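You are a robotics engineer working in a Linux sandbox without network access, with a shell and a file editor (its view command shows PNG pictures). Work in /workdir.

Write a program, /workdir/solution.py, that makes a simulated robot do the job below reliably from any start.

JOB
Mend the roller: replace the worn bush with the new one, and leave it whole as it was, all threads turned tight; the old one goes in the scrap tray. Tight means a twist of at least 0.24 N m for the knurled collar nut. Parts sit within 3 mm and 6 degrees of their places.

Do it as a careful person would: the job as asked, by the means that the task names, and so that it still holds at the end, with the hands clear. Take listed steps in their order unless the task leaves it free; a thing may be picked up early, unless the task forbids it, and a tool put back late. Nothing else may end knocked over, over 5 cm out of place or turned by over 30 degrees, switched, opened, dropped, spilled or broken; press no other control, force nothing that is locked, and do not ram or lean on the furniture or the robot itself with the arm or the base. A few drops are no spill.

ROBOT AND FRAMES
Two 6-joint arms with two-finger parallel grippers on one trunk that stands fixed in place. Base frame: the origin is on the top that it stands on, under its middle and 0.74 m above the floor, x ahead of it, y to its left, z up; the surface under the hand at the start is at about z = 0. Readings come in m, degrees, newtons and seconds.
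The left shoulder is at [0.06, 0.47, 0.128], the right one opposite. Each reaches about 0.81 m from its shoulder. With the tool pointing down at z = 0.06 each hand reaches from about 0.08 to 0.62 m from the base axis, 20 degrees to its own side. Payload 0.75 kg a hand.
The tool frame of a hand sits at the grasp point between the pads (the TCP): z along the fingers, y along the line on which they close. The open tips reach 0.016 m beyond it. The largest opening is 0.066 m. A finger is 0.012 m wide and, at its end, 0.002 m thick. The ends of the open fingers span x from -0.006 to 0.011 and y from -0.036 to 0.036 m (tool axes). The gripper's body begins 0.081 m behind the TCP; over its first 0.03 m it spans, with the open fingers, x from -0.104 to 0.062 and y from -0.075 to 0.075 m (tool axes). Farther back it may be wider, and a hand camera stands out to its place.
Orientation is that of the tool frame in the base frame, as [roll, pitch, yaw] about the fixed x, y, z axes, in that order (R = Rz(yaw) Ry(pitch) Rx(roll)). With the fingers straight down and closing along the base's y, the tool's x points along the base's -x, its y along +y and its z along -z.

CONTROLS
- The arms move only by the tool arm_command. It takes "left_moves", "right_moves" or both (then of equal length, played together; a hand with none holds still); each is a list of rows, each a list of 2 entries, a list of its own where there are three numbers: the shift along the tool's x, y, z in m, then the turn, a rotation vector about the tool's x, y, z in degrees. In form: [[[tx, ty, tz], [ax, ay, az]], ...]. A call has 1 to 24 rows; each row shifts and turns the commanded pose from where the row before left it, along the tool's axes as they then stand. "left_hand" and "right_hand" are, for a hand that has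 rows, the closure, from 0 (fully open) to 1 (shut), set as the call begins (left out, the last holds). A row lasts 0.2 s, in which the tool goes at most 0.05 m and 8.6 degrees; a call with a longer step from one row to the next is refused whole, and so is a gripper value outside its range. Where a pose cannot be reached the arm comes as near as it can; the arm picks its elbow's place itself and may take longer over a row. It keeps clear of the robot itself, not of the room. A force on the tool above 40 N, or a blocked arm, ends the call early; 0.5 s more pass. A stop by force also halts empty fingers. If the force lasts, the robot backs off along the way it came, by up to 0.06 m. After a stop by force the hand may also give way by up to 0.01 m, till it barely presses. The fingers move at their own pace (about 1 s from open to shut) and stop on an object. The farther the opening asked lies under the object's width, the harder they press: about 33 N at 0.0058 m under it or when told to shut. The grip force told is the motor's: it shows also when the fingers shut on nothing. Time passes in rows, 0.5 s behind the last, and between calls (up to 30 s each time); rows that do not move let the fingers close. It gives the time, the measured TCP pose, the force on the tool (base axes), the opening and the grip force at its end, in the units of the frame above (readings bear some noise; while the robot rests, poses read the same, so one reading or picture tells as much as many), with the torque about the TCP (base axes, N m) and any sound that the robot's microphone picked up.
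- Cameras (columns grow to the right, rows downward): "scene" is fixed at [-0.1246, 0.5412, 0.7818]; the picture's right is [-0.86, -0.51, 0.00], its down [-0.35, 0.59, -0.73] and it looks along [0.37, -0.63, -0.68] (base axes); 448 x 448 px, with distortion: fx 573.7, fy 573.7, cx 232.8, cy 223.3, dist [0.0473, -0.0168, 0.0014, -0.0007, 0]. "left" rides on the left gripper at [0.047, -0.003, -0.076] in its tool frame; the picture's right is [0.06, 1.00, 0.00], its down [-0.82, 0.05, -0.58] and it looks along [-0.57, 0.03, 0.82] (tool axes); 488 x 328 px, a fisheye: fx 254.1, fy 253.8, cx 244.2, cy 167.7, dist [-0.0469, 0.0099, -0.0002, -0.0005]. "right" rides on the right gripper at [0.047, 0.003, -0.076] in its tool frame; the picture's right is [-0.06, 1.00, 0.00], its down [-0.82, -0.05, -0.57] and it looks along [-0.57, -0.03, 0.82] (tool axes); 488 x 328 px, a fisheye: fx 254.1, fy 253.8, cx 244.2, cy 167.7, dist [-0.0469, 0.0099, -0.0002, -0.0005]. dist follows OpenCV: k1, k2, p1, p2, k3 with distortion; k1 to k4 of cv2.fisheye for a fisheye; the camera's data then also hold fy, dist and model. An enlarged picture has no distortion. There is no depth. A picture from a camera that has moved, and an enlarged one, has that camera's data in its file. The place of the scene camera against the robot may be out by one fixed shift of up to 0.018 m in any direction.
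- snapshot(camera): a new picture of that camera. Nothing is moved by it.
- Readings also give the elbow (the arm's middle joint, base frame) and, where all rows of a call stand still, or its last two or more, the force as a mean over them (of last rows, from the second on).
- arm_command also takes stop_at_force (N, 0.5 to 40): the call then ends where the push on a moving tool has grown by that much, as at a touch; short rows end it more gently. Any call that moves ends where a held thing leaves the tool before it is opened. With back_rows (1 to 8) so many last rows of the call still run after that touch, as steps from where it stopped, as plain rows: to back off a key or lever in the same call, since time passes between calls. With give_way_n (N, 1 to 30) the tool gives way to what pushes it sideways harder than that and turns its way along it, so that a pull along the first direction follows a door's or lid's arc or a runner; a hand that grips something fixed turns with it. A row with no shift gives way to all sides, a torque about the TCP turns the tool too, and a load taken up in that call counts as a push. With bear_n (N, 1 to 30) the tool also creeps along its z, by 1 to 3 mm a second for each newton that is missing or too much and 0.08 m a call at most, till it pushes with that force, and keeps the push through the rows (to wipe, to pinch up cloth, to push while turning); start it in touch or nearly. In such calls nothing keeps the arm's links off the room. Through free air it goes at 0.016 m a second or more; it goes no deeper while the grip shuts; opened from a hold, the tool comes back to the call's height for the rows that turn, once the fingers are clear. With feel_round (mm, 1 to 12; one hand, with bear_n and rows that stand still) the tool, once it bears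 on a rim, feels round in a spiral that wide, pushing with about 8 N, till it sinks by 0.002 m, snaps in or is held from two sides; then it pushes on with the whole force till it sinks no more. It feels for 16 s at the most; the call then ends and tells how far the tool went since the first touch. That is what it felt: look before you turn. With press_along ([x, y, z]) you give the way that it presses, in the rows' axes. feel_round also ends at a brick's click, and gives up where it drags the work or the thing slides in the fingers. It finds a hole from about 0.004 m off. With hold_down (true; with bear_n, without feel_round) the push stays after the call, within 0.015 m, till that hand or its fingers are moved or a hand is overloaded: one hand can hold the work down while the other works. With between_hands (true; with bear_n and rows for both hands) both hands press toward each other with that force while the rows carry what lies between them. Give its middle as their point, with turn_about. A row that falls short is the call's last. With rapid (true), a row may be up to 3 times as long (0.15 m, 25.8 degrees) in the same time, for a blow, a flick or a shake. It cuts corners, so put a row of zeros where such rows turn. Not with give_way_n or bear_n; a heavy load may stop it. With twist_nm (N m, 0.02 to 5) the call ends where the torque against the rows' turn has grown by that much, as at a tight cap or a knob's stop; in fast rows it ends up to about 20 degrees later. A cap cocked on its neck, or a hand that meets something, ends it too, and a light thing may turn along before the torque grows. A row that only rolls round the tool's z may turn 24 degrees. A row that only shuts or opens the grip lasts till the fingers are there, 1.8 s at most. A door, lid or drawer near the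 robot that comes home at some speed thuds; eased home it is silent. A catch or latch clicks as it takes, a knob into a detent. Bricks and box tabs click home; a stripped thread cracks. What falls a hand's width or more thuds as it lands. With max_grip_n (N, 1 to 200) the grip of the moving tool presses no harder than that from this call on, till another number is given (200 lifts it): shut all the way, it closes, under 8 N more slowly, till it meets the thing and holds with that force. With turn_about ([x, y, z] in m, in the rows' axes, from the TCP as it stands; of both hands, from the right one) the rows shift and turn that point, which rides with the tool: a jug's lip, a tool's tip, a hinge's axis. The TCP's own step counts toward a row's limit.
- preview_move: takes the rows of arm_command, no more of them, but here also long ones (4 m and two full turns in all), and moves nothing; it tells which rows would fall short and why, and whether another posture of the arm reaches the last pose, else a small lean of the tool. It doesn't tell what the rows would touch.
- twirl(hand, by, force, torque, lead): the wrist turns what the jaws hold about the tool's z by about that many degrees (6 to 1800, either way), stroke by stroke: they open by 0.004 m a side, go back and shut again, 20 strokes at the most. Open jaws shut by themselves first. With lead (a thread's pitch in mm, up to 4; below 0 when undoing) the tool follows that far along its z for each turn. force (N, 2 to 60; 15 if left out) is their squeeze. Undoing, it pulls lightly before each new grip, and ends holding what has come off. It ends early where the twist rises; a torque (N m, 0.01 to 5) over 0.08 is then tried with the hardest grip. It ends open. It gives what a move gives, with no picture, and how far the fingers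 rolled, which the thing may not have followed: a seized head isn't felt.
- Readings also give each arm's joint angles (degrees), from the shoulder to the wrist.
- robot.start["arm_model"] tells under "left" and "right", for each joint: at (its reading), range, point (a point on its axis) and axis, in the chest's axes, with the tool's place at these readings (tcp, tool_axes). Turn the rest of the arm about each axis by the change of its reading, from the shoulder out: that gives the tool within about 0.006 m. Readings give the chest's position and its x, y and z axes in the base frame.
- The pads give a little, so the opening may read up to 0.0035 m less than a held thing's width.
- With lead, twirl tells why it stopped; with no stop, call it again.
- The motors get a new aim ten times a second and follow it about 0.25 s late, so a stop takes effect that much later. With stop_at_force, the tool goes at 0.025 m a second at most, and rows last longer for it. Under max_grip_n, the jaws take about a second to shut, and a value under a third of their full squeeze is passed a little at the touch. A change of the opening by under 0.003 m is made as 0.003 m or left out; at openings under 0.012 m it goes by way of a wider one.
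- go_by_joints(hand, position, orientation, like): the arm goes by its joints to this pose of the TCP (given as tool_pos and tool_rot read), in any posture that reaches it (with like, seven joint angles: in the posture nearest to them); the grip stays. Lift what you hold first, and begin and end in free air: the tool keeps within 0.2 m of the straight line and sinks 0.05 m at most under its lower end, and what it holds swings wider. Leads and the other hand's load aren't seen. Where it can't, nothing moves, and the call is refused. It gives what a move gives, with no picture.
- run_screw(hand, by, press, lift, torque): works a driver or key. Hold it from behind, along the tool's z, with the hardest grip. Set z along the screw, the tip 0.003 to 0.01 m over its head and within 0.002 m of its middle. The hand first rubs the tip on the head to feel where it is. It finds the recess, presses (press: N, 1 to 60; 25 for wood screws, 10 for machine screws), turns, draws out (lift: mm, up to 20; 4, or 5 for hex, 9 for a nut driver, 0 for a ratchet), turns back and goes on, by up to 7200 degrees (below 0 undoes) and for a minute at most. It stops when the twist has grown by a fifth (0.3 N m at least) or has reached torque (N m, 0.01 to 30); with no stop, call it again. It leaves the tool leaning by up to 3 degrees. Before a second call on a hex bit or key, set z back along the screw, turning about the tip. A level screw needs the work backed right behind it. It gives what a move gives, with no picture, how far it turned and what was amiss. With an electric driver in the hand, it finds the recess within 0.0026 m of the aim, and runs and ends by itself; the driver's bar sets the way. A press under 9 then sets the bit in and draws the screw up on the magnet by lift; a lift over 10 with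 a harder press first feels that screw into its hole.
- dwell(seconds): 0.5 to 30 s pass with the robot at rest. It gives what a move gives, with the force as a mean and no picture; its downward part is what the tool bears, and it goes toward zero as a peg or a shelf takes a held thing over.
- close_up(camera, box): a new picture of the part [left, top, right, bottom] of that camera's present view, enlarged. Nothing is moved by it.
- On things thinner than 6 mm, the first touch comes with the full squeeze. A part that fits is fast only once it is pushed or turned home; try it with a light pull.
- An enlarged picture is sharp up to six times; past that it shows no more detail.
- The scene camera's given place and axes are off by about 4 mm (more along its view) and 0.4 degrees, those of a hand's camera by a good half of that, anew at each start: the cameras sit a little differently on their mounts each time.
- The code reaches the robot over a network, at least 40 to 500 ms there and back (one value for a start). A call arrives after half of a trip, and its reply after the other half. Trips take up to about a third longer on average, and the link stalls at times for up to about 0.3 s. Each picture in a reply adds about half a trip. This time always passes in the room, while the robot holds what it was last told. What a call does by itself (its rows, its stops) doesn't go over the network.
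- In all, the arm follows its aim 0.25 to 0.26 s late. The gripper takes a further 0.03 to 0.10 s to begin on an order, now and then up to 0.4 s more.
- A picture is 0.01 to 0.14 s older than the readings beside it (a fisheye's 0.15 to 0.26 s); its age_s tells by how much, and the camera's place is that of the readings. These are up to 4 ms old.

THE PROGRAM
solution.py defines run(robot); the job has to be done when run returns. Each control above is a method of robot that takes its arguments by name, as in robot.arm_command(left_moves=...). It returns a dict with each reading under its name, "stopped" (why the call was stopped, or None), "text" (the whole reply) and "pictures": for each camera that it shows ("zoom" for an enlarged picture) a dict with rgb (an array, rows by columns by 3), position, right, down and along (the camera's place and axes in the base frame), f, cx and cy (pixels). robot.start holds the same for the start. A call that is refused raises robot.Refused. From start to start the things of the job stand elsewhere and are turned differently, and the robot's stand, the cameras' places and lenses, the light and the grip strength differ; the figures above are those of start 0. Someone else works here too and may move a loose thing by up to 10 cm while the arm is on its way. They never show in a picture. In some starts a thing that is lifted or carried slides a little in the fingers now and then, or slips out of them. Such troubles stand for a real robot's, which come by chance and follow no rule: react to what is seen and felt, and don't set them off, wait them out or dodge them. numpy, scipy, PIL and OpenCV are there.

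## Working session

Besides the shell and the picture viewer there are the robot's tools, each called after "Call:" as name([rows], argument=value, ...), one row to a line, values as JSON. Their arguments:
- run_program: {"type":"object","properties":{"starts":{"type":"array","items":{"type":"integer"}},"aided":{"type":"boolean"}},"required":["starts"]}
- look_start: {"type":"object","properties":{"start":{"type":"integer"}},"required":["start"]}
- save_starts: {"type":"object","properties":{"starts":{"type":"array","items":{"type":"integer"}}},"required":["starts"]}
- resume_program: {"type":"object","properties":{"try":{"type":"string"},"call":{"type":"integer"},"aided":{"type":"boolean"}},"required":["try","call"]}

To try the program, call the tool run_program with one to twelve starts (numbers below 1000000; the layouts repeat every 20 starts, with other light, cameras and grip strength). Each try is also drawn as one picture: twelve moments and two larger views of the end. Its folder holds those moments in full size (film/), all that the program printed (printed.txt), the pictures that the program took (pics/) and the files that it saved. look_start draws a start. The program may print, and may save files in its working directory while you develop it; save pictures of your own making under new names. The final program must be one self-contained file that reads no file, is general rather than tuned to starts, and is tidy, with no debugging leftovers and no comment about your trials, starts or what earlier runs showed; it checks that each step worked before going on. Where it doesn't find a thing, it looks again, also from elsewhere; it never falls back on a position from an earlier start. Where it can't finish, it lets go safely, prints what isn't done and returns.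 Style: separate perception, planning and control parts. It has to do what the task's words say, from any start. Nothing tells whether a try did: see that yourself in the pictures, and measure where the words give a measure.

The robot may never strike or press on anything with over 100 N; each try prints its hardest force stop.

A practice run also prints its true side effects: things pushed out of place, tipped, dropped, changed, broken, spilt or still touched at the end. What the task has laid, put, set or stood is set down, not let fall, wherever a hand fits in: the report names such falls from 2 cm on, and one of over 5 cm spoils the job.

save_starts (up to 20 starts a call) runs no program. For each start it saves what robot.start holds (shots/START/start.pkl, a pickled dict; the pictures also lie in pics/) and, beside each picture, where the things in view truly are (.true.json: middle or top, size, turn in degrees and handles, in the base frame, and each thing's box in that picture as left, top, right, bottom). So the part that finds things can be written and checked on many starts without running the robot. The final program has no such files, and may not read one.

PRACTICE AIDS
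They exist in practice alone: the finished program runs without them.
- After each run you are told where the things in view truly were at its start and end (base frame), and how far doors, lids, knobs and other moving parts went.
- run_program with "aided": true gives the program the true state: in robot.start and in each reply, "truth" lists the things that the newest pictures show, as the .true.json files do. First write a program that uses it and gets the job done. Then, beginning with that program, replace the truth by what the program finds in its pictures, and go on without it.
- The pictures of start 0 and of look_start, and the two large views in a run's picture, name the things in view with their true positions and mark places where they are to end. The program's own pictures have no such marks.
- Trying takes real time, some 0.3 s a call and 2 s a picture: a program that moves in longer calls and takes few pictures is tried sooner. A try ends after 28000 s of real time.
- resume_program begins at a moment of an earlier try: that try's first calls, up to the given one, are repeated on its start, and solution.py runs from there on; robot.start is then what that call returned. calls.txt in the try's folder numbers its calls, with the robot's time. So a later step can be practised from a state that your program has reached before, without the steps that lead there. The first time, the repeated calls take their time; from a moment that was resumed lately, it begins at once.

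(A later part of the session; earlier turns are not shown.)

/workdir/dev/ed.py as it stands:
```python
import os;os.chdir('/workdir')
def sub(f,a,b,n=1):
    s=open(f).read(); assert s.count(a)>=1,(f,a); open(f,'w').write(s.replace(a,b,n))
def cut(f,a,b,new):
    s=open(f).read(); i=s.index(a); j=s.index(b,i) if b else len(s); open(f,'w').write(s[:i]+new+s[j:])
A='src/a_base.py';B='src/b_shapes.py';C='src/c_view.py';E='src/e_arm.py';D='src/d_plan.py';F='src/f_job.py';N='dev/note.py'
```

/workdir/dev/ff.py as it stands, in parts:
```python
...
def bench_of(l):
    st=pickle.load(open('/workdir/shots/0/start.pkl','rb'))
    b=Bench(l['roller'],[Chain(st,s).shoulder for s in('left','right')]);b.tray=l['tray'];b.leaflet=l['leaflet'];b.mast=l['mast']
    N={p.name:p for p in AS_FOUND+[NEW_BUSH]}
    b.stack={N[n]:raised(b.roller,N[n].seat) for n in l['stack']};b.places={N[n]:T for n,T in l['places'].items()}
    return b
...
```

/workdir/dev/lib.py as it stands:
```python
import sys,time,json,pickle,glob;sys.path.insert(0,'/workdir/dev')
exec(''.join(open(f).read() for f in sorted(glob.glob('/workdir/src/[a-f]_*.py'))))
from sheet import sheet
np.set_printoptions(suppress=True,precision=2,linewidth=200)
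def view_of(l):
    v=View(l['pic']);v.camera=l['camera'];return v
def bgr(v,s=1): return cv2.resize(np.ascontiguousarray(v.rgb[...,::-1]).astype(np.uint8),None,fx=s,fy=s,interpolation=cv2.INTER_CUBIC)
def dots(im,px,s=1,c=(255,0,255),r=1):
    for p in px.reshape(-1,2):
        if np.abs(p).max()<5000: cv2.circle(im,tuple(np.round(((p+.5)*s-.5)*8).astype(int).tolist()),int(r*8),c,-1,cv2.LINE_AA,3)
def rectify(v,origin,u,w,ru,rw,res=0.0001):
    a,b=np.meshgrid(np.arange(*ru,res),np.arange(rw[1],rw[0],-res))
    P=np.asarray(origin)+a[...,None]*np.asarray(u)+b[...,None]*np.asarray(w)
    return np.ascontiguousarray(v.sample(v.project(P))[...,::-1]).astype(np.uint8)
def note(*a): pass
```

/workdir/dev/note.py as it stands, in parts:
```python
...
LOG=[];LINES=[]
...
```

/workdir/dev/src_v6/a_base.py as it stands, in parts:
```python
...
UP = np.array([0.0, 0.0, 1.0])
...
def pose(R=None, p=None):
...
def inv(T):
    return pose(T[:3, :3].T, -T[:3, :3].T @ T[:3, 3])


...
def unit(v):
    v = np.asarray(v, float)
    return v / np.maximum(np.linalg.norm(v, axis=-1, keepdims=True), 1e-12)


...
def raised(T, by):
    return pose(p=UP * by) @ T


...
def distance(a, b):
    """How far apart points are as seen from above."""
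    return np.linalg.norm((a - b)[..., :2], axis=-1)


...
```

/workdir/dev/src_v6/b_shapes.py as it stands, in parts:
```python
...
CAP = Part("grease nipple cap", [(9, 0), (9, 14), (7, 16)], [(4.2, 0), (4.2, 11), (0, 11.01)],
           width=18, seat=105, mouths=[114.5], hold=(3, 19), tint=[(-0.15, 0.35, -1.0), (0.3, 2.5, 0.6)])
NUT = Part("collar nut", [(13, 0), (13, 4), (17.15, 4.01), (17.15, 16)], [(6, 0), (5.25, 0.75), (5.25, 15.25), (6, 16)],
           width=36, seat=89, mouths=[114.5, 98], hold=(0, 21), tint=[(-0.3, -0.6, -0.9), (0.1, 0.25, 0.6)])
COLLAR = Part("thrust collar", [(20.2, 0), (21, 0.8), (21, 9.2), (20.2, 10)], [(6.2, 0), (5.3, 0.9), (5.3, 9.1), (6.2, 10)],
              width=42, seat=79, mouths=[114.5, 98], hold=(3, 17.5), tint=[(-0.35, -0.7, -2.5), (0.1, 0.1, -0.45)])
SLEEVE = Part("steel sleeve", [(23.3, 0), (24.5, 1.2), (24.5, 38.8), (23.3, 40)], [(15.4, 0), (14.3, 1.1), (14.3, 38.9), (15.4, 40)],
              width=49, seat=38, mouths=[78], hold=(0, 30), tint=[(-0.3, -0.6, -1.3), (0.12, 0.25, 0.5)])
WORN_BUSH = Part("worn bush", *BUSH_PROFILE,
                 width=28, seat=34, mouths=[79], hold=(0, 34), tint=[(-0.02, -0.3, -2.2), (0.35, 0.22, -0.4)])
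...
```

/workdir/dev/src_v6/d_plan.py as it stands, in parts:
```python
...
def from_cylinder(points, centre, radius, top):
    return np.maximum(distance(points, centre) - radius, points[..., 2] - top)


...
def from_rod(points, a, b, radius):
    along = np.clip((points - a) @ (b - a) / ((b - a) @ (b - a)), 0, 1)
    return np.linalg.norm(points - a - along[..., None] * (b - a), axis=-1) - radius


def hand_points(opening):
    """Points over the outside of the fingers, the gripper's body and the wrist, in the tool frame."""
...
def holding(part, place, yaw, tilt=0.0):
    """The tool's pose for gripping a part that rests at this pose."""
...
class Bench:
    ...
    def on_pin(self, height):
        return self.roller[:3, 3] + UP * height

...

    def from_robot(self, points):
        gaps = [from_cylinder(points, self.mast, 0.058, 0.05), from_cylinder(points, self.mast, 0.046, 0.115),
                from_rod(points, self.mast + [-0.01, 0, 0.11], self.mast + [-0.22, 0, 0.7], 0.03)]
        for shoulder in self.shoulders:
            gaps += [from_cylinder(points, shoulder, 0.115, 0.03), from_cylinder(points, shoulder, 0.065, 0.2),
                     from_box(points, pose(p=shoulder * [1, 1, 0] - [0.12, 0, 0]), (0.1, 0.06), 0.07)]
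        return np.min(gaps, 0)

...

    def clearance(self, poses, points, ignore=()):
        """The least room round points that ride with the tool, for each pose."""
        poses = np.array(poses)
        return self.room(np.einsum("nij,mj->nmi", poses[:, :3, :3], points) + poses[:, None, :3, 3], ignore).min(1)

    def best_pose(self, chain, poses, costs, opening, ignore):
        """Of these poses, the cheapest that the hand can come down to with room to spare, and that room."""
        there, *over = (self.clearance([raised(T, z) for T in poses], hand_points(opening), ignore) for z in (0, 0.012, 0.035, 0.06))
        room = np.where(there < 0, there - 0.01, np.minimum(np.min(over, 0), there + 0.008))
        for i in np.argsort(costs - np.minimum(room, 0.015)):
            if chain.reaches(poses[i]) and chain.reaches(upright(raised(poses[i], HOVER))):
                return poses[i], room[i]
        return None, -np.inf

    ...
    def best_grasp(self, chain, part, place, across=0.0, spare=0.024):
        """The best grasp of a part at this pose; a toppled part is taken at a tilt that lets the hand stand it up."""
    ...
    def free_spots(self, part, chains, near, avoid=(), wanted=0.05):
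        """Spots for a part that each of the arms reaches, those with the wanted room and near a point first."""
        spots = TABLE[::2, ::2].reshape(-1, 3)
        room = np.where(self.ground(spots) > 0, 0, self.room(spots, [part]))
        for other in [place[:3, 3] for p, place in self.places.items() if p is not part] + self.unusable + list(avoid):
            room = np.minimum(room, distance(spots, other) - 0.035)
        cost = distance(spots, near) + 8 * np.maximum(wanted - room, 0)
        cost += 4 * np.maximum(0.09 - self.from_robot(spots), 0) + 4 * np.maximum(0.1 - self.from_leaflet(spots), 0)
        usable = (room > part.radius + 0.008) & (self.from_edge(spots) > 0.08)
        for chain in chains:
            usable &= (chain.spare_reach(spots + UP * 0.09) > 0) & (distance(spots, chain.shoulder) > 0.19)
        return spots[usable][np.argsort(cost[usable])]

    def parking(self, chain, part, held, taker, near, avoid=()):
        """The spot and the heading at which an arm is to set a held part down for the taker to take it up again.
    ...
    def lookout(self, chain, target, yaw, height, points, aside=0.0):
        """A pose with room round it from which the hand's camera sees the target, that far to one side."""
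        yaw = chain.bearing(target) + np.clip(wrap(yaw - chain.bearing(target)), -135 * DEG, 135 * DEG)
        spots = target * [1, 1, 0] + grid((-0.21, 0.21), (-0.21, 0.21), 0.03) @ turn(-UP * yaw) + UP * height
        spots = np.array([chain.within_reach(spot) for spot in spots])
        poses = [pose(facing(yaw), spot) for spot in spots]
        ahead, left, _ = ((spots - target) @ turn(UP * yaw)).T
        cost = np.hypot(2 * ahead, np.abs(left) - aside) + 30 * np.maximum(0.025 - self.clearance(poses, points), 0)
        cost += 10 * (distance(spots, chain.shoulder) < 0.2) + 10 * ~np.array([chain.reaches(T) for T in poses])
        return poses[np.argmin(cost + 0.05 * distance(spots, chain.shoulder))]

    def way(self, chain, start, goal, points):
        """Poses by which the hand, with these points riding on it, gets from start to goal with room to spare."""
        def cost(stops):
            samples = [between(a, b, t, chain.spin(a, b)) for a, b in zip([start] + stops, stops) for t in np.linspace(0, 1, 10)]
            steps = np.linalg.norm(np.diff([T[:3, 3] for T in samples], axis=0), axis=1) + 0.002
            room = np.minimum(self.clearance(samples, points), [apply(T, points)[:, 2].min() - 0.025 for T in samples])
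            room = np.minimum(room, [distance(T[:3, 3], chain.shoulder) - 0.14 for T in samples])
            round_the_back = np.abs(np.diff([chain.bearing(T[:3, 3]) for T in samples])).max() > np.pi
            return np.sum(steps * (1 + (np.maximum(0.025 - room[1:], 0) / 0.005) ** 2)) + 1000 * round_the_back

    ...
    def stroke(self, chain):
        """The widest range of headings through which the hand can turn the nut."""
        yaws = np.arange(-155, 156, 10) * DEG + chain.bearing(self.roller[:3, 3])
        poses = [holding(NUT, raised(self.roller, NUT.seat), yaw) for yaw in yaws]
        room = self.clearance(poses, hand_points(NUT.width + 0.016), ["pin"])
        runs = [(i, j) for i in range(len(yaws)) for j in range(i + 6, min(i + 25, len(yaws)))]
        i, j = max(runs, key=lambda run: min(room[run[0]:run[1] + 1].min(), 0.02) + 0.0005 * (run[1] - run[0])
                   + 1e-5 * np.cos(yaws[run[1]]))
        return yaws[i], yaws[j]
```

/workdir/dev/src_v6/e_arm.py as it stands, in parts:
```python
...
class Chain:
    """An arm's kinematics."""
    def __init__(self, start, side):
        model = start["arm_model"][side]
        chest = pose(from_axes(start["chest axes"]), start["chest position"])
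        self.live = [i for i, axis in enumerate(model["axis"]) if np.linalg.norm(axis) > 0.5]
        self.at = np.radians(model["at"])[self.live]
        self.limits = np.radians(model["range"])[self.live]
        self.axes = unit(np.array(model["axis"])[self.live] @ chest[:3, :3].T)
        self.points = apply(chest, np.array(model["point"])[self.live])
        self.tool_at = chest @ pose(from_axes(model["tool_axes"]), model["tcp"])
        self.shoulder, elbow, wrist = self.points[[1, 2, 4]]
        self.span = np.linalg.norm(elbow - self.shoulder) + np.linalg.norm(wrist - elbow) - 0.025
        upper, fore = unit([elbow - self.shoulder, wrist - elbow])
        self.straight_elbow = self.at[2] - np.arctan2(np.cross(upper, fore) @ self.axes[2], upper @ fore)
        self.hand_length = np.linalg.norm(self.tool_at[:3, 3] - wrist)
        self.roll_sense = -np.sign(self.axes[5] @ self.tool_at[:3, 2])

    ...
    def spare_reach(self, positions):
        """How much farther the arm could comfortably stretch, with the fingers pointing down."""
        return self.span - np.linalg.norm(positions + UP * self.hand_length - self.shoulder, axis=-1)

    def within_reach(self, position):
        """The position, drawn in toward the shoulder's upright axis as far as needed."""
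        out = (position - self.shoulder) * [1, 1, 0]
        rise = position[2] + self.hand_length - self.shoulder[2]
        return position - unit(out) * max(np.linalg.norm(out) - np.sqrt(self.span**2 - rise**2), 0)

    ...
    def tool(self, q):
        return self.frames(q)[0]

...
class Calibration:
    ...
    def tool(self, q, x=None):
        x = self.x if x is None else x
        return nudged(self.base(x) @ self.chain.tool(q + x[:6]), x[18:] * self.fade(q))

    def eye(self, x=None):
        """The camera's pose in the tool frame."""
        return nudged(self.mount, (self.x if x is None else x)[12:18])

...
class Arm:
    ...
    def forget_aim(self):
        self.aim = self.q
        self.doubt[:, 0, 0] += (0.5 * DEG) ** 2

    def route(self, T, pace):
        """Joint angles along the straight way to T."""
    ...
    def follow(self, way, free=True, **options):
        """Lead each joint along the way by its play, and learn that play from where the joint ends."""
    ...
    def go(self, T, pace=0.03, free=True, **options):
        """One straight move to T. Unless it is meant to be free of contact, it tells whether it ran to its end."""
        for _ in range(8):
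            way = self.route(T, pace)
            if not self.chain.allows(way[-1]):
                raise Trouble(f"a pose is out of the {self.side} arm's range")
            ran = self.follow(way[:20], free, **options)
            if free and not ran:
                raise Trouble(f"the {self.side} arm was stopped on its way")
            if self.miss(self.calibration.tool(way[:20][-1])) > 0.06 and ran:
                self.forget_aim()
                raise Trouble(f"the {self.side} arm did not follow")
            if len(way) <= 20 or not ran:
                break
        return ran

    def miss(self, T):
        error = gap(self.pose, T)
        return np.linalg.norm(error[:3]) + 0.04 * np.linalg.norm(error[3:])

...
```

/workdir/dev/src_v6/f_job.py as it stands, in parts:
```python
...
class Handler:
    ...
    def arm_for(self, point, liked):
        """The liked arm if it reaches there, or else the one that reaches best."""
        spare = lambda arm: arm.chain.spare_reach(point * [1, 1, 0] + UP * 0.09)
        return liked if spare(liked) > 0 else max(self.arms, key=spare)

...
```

```bash
cd /workdir; python3 - <<'EOF'
exec(open('/workdir/dev/ed.py').read())
sub(E,'''        self.span = np.linalg.norm(elbow - self.shoulder) + np.linalg.norm(wrist - elbow) - 0.025
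''','''        self.link = (np.linalg.norm(elbow - self.shoulder) + np.linalg.norm(wrist - elbow)) / 2
        self.span = 2 * self.link - 0.025
''')
sub(E,'''    def within_reach(self, position):''','''    def forearm(self, wrists):
        """Points along the forearm, for each place of the wrist."""
        out = wrists - self.shoulder
        rise = np.sqrt(np.maximum(self.link**2 - np.sum(out**2, -1, keepdims=True) / 4, 0))
        elbows = self.shoulder + out / 2 + rise * unit(UP - unit(out) * unit(out)[..., 2:])
        return wrists + np.multiply.outer(np.linspace(0, 0.75, 6), elbows - wrists)

    def within_reach(self, position):''')
sub(E,'''            if self.miss(self.calibration.tool(way[:20][-1])) > 0.06 and ran:
                self.forget_aim()
''','''            if self.miss(self.calibration.tool(way[:20][-1])) > 0.06 and ran:
                self.forget_aim()
                self.follow(self.route(self.calibration.tool(way[0]), pace), free=False)
                self.forget_aim()
''')
sub(D,'''    def from_robot(self, points):
        gaps = [from_cylinder(points, self.mast, 0.058, 0.05), from_cylinder(points, self.mast, 0.046, 0.115),
                from_rod(points, self.mast + [-0.01, 0, 0.11], self.mast + [-0.22, 0, 0.7], 0.03)]
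''','''    def from_mast(self, points):
        return from_rod(points, self.mast + [-0.01, 0, 0.11], self.mast + [-0.22, 0, 0.7], 0.03)

    def from_robot(self, points):
        gaps = [from_cylinder(points, self.mast, 0.058, 0.05), from_cylinder(points, self.mast, 0.046, 0.115), self.from_mast(points)]
''')
sub(D,'''    def clearance(self, poses, points, ignore=()):
        """The least room round points that ride with the tool, for each pose."""
        poses = np.array(poses)
        return self.room(np.einsum("nij,mj->nmi", poses[:, :3, :3], points) + poses[:, None, :3, 3], ignore).min(1)
''','''    def forearm_room(self, chain, wrists):
        return self.from_mast(chain.forearm(wrists)).min(0) - 0.045

    def ease(self, chain, spots):
        """How much reach, and room beside the mast, an arm has to spare for working at these spots."""
        over = spots * [1, 1, 0] + UP * 0.09
        return np.minimum(chain.spare_reach(over), self.forearm_room(chain, over + UP * chain.hand_length) - 0.025)

    def clearance(self, chain, poses, points, ignore=()):
        """The least room round the forearm and round points that ride with the tool, for each pose."""
        poses = np.array(poses)
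        room = self.room(np.einsum("nij,mj->nmi", poses[:, :3, :3], points) + poses[:, None, :3, 3], ignore).min(1)
        return np.minimum(room, self.forearm_room(chain, poses[:, :3, 3] - poses[:, :3, 2] * chain.hand_length))
''')
sub(D,"self.clearance([raised(T, z)","self.clearance(chain, [raised(T, z)")
sub(D,"(chain.spare_reach(spots + UP * 0.09) > 0)","(self.ease(chain, spots) > 0)")
sub(D,"0.025 - self.clearance(poses, points)","0.025 - self.clearance(chain, poses, points)")
sub(D,"np.minimum(self.clearance(samples, points)","np.minimum(self.clearance(chain, samples, points)")
sub(D,"room = self.clearance(poses, hand_points(NUT","room = self.clearance(chain, poses, hand_points(NUT")
sub(F,'''        spare = lambda arm: arm.chain.spare_reach(point * [1, 1, 0] + UP * 0.09)
        return liked if spare(liked) > 0 else max(self.arms, key=spare)''','''        ease = lambda arm: self.bench.ease(arm.chain, point)
        return liked if ease(liked) > 0 else max(self.arms, key=ease)''')
EOF
grep -n "clearance(" src/*.py dev/*.py | cut -c1-140; cd dev; cat > spots.py <<'EOF'
from ff import *
st=pickle.load(open('/workdir/shots/0/start.pkl','rb'));L,R=[Chain(st,s) for s in('left','right')]
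seen=set()
for d in sorted(glob.glob('/workdir/runs/0[34]*_start*'),reverse=True):
    k=int(d.split('start')[1])
    try: LOG,SC=pickle.load(open(d+'/log.pkl','rb'))
    except Exception: continue
    if len(LOG)<30 or k in seen or d.endswith('034_start128'): continue
    seen.add(k);b=bench_of(LOG[4]);h=b.free_spots(WORN_BUSH,[L,R],b.on_pin(0))[0]
    out=[]
    for p in (CAP,NUT,COLLAR,SLEEVE):
        held=inv(holding(p,np.eye(4),0));del b.stack[p]
        s,y=b.parking(L,p,held,L,b.on_pin(0)+[-.1,.06,0],[h]);b.places[p]=pose(p=s);out.append(s[:2])
    held=inv(holding(WORN_BUSH,np.eye(4),0));del b.stack[WORN_BUSH]
    try: s,y=b.parking(L,WORN_BUSH,held,R,h)
    except Trouble as e: s=np.full(3,np.nan)
    T=holding(WORN_BUSH,pose(p=s),y)
    print(k,k%20,'pin',b.on_pin(0)[:2],'hand',h[:2],s[:2],'room %.3f %.3f'%(b.best_grasp(L,WORN_BUSH,pose(p=s)).room,b.best_grasp(R,WORN_BUSH,pose(p=s)).room),'minx %.2f'%min(o[0] for o in out),'far %.2f'%max(distance(o,b.on_pin(0)[:2]) for o in out))
EOF
python3 spots.py | sort -k2n
```

```text
src/d_plan.py:205:    def clearance(self, chain, poses, points, ignore=()):
src/d_plan.py:213:        there, *over = (self.clearance(chain, [raised(T, z) for T in poses], hand_points(opening), ignore) for z in (0, 0.
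src/d_plan.py:287:        cost = np.hypot(2 * ahead, np.abs(left) - aside) + 30 * np.maximum(0.025 - self.clearance(chain, poses, points), 0
src/d_plan.py:296:            room = np.minimum(self.clearance(chain, samples, points), [apply(T, points)[:, 2].min() - 0.025 for T in sampl
src/d_plan.py:316:        room = self.clearance(chain, poses, hand_points(NUT.width + 0.016), ["pin"])
dev/exp_prev.py:791:    def clearance(self, poses, points, ignore=()):
dev/exp_prev.py:798:        there, *over = (self.clearance([raised(T, z) for T in poses], hand_points(opening), ignore) for z in (0, 0.012, 
dev/exp_prev.py:857:        cost = np.hypot(2 * ahead, np.abs(left) - aside) + 30 * np.maximum(0.025 - self.clearance(poses, points), 0)
dev/exp_prev.py:866:            room = np.minimum(self.clearance(samples, points), [apply(T, points)[:, 2].min() - 0.025 for T in samples])
dev/exp_prev.py:882:        room = self.clearance(poses, hand_points(NUT.width + 0.016), ["pin"])
dev/exp_prev.py:1814:    for i,T in enumerate(P): print(i+1,T[:3,3],round(heading(T)/DEG),bench.clearance([T],arm.points()))
dev/exp_prev2.py:791:    def clearance(self, poses, points, ignore=()):
dev/exp_prev2.py:798:        there, *over = (self.clearance([raised(T, z) for T in poses], hand_points(opening), ignore) for z in (0, 0.012,
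dev/exp_prev2.py:857:        cost = np.hypot(2 * ahead, np.abs(left) - aside) + 30 * np.maximum(0.025 - self.clearance(poses, points), 0)
dev/exp_prev2.py:866:            room = np.minimum(self.clearance(samples, points), [apply(T, points)[:, 2].min() - 0.025 for T in samples])
dev/exp_prev2.py:882:        room = self.clearance(poses, hand_points(NUT.width + 0.016), ["pin"])
120 0 pin [0.29 0.15] hand [0.29 0.03] [0.29 0.03] room 0.025 0.025 minx 0.04 far 0.25
180 0 pin [0.3  0.16] hand [0.3  0.03] [0.3  0.03] room 0.026 0.026 minx 0.06 far 0.24
121 1 pin [0.1  0.15] hand [0.15 0.03] [0.15 0.03] room 0.022 0.022 minx -0.14 far 0.24
141 1 pin [0.09 0.17] hand [0.14 0.04] [0.14 0.04] room 0.022 0.022 minx -0.15 far 0.25
181 1 pin [0.1  0.15] hand [0.15 0.03] [0.15 0.03] room 0.020 0.020 minx -0.13 far 0.25
122 2 pin [0.09 0.16] hand [ 0.13 -0.02] [ 0.13 -0.02] room 0.022 0.022 minx -0.15 far 0.25
182 2 pin [0.09 0.16] hand [ 0.13 -0.05] [ 0.13 -0.05] room 0.029 0.029 minx -0.15 far 0.25
123 3 pin [0.24 0.1 ] hand [ 0.24 -0.02] [ 0.24 -0.02] room 0.025 0.025 minx 0.01 far 0.25
183 3 pin [0.24 0.1 ] hand [ 0.23 -0.02] [ 0.23 -0.02] room 0.022 0.022 minx 0.00 far 0.25
104 4 pin [0.2  0.15] hand [0.14 0.03] [0.14 0.03] room 0.020 0.020 minx -0.07 far 0.28
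124 4 pin [0.2  0.16] hand [0.13 0.04] [0.13 0.04] room 0.021 0.021 minx -0.08 far 0.28
184 4 pin [0.2  0.16] hand [0.14 0.04] [0.14 0.04] room 0.021 0.021 minx -0.08 far 0.29
105 5 pin [0.29 0.16] hand [0.29 0.03] [0.29 0.03] room 0.028 0.028 minx 0.06 far 0.25
125 5 pin [0.27 0.15] hand [0.27 0.03] [0.27 0.03] room 0.022 0.022 minx 0.00 far 0.28
145 5 pin [0.3  0.15] hand [0.3  0.03] [0.3  0.03] room 0.020 0.020 minx 0.07 far 0.25
185 5 pin [0.3  0.16] hand [0.3  0.03] [0.3  0.03] room 0.026 0.026 minx 0.08 far 0.24
126 6 pin [0.3  0.06] hand [0.15 0.06] [0.15 0.06] room 0.026 0.026 minx 0.06 far 0.26
146 6 pin [0.29 0.06] hand [ 0.23 -0.06] [ 0.23 -0.06] room 0.023 0.023 minx 0.06 far 0.25
166 6 pin [0.29 0.05] hand [ 0.2  -0.07] [ 0.2  -0.07] room 0.024 0.024 minx 0.05 far 0.25
186 6 pin [0.29 0.07] hand [ 0.26 -0.05] [ 0.26 -0.05] room 0.021 0.021 minx 0.05 far 0.25
107 7 pin [0.24 0.05] hand [ 0.2  -0.07] [ 0.2  -0.07] room 0.020 0.020 minx 0.01 far 0.26
127 7 pin [0.24 0.05] hand [ 0.2  -0.07] [ 0.2  -0.07] room 0.019 0.019 minx 0.01 far 0.26
108 8 pin [0.3  0.17] hand [0.21 0.05] [0.21 0.05] room 0.022 0.022 minx 0.07 far 0.25
128 8 pin [0.29 0.15] hand [0.2  0.03] [0.2  0.03] room 0.024 0.024 minx 0.06 far 0.25
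129 9 pin [0.2  0.15] hand [0.15 0.03] [0.15 0.03] room 0.018 0.018 minx -0.02 far 0.25
9 9 pin [0.2  0.15] hand [0.15 0.03] [0.15 0.03] room 0.023 0.023 minx -0.07 far 0.28
110 10 pin [0.25 0.1 ] hand [ 0.2  -0.02] [ 0.2  -0.02] room 0.024 0.024 minx 0.01 far 0.25
130 10 pin [0.24 0.1 ] hand [ 0.2  -0.02] [ 0.2  -0.02] room 0.023 0.023 minx 0.01 far 0.25
131 11 pin [0.29 0.16] hand [0.29 0.03] [0.29 0.03] room 0.026 0.026 minx 0.06 far 0.24
171 11 pin [0.31 0.15] hand [0.3  0.03] [0.3  0.03] room 0.021 0.021 minx 0.08 far 0.25
112 12 pin [0.24 0.1 ] hand [ 0.24 -0.02] [ 0.24 -0.02] room 0.021 0.021 minx 0.01 far 0.25
132 12 pin [0.24 0.1 ] hand [ 0.24 -0.02] [ 0.24 -0.02] room 0.020 0.020 minx 0.00 far 0.25
152 12 pin [0.25 0.1 ] hand [ 0.25 -0.02] [ 0.25 -0.02] room 0.023 0.023 minx 0.02 far 0.25
113 13 pin [0.23 0.1 ] hand [ 0.22 -0.03] [ 0.22 -0.03] room 0.028 0.028 minx 0.00 far 0.25
133 13 pin [0.24 0.11] hand [ 0.23 -0.02] [ 0.23 -0.02] room 0.025 0.025 minx 0.01 far 0.25
134 14 pin [0.15 0.09] hand [ 0.14 -0.03] [ 0.14 -0.03] room 0.020 0.020 minx -0.09 far 0.27
115 15 pin [0.3 0.1] hand [ 0.29 -0.02] [ 0.29 -0.02] room 0.026 0.026 minx 0.06 far 0.25
135 15 pin [0.28 0.09] hand [ 0.27 -0.03] [ 0.27 -0.03] room 0.024 0.024 minx 0.05 far 0.25
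155 15 pin [0.29 0.1 ] hand [ 0.28 -0.02] [ 0.28 -0.02] room 0.022 0.022 minx 0.06 far 0.25
116 16 pin [0.09 0.11] hand [ 0.14 -0.04] [ 0.14 -0.04] room 0.035 0.035 minx -0.15 far 0.26
136 16 pin [0.09 0.09] hand [ 0.14 -0.06] [ 0.14 -0.06] room 0.036 0.036 minx -0.14 far 0.25
156 16 pin [0.08 0.1 ] hand [ 0.13 -0.04] [ 0.13 -0.04] room 0.028 0.028 minx -0.15 far 0.25
176 16 pin [0.09 0.1 ] hand [ 0.13 -0.04] [ 0.13 -0.04] room 0.024 0.024 minx -0.15 far 0.25
117 17 pin [0.3  0.11] hand [0.14 0.08] [0.14 0.08] room 0.043 0.043 minx 0.06 far 0.27
177 17 pin [0.29 0.11] hand [0.14 0.08] [0.14 0.08] room 0.040 0.040 minx 0.06 far 0.25
118 18 pin [0.29 0.05] hand [0.14 0.05] [0.14 0.05] room 0.041 0.041 minx 0.06 far 0.26
138 18 pin [0.3  0.05] hand [0.14 0.05] [0.14 0.05] room 0.041 0.041 minx 0.06 far 0.26
178 18 pin [0.29 0.06] hand [0.13 0.06] [0.13 0.06] room 0.036 0.036 minx 0.04 far 0.26
119 19 pin [0.2  0.15] hand [ 0.19 -0.05] [ 0.19 -0.05] room 0.022 0.022 minx -0.08 far 0.28
159 19 pin [0.2  0.17] hand [ 0.19 -0.03] [ 0.19 -0.03] room 0.022 0.022 minx -0.09 far 0.29
179 19 pin [0.19 0.15] hand [ 0.19 -0.04] [ 0.19 -0.04] room 0.022 0.022 minx -0.08 far 0.27
```

```bash
cd /workdir; ls; ls dev; wc -l src/*; cat dev/mk.sh dev/mkf.sh
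```

```text
dev
pics
runs
shots
solution.py
src
start0
a.png
anyt.py
arm.py
b.png
ba.pkl
ba.py
ba0.py
cal.pkl
capset.pkl
capset.py
capt.pkl
capt.py
capt2.py
chaos.py
common.py
ed.py
ent.py
exam.py
exp_enter.py
exp_enter2.py
exp_prev.py
exp_prev2.py
exp_right.py
ff.py
ff2.py
ff3.py
ff4.py
ff5.py
ff6.py
fing.py
flip.py
flip2.py
g1.py
g2.py
g3.py
geo.py
keep.py
keep2.py
keep3.py
kin.py
lib.py
m_scene_0.png
m_scene_1.png
mk.sh
mkc.sh
mkf.sh
mkr.sh
mks.sh
mont.py
moves.py
n.sh
note.py
nutfit.py
nutfit2.py
post.py
prof.py
sc.py
sheet.py
spots.py
src_v1
src_v2
src_v3
src_v4
src_v5
src_v6
st.py
stats.py
sum.py
surv.py
t1.py
t10.py
t11.py
t12.py
t13.py
t14.py
t15.py
t16.py
t2.py
t20.py
t21.py
t22.py
t23.py
t24.py
t3.py
t4.py
t5.py
t6.py
t7.py
t8.py
t9.py
tb.py
tint2.py
tr.py
wood.py
wood2.py
wood3.py
x1.py
x2.py
x3.py
x4.py
x5.py
x6.py
   117 src/a_base.py
   116 src/b_shapes.py
   563 src/c_view.py
   320 src/d_plan.py
   347 src/e_arm.py
   638 src/f_job.py
  2101 total
#!/bin/sh
cd /workdir && cat src/[a-f]_*.py dev/note.py > solution.py && python3 -c "import solution"
#!/bin/sh
# final build
cd /workdir && cat src/[a-f]_*.py | grep -v '^ *note(' > solution.py && python3 -c "import solution" && ! grep -n "note(" solution.py
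```

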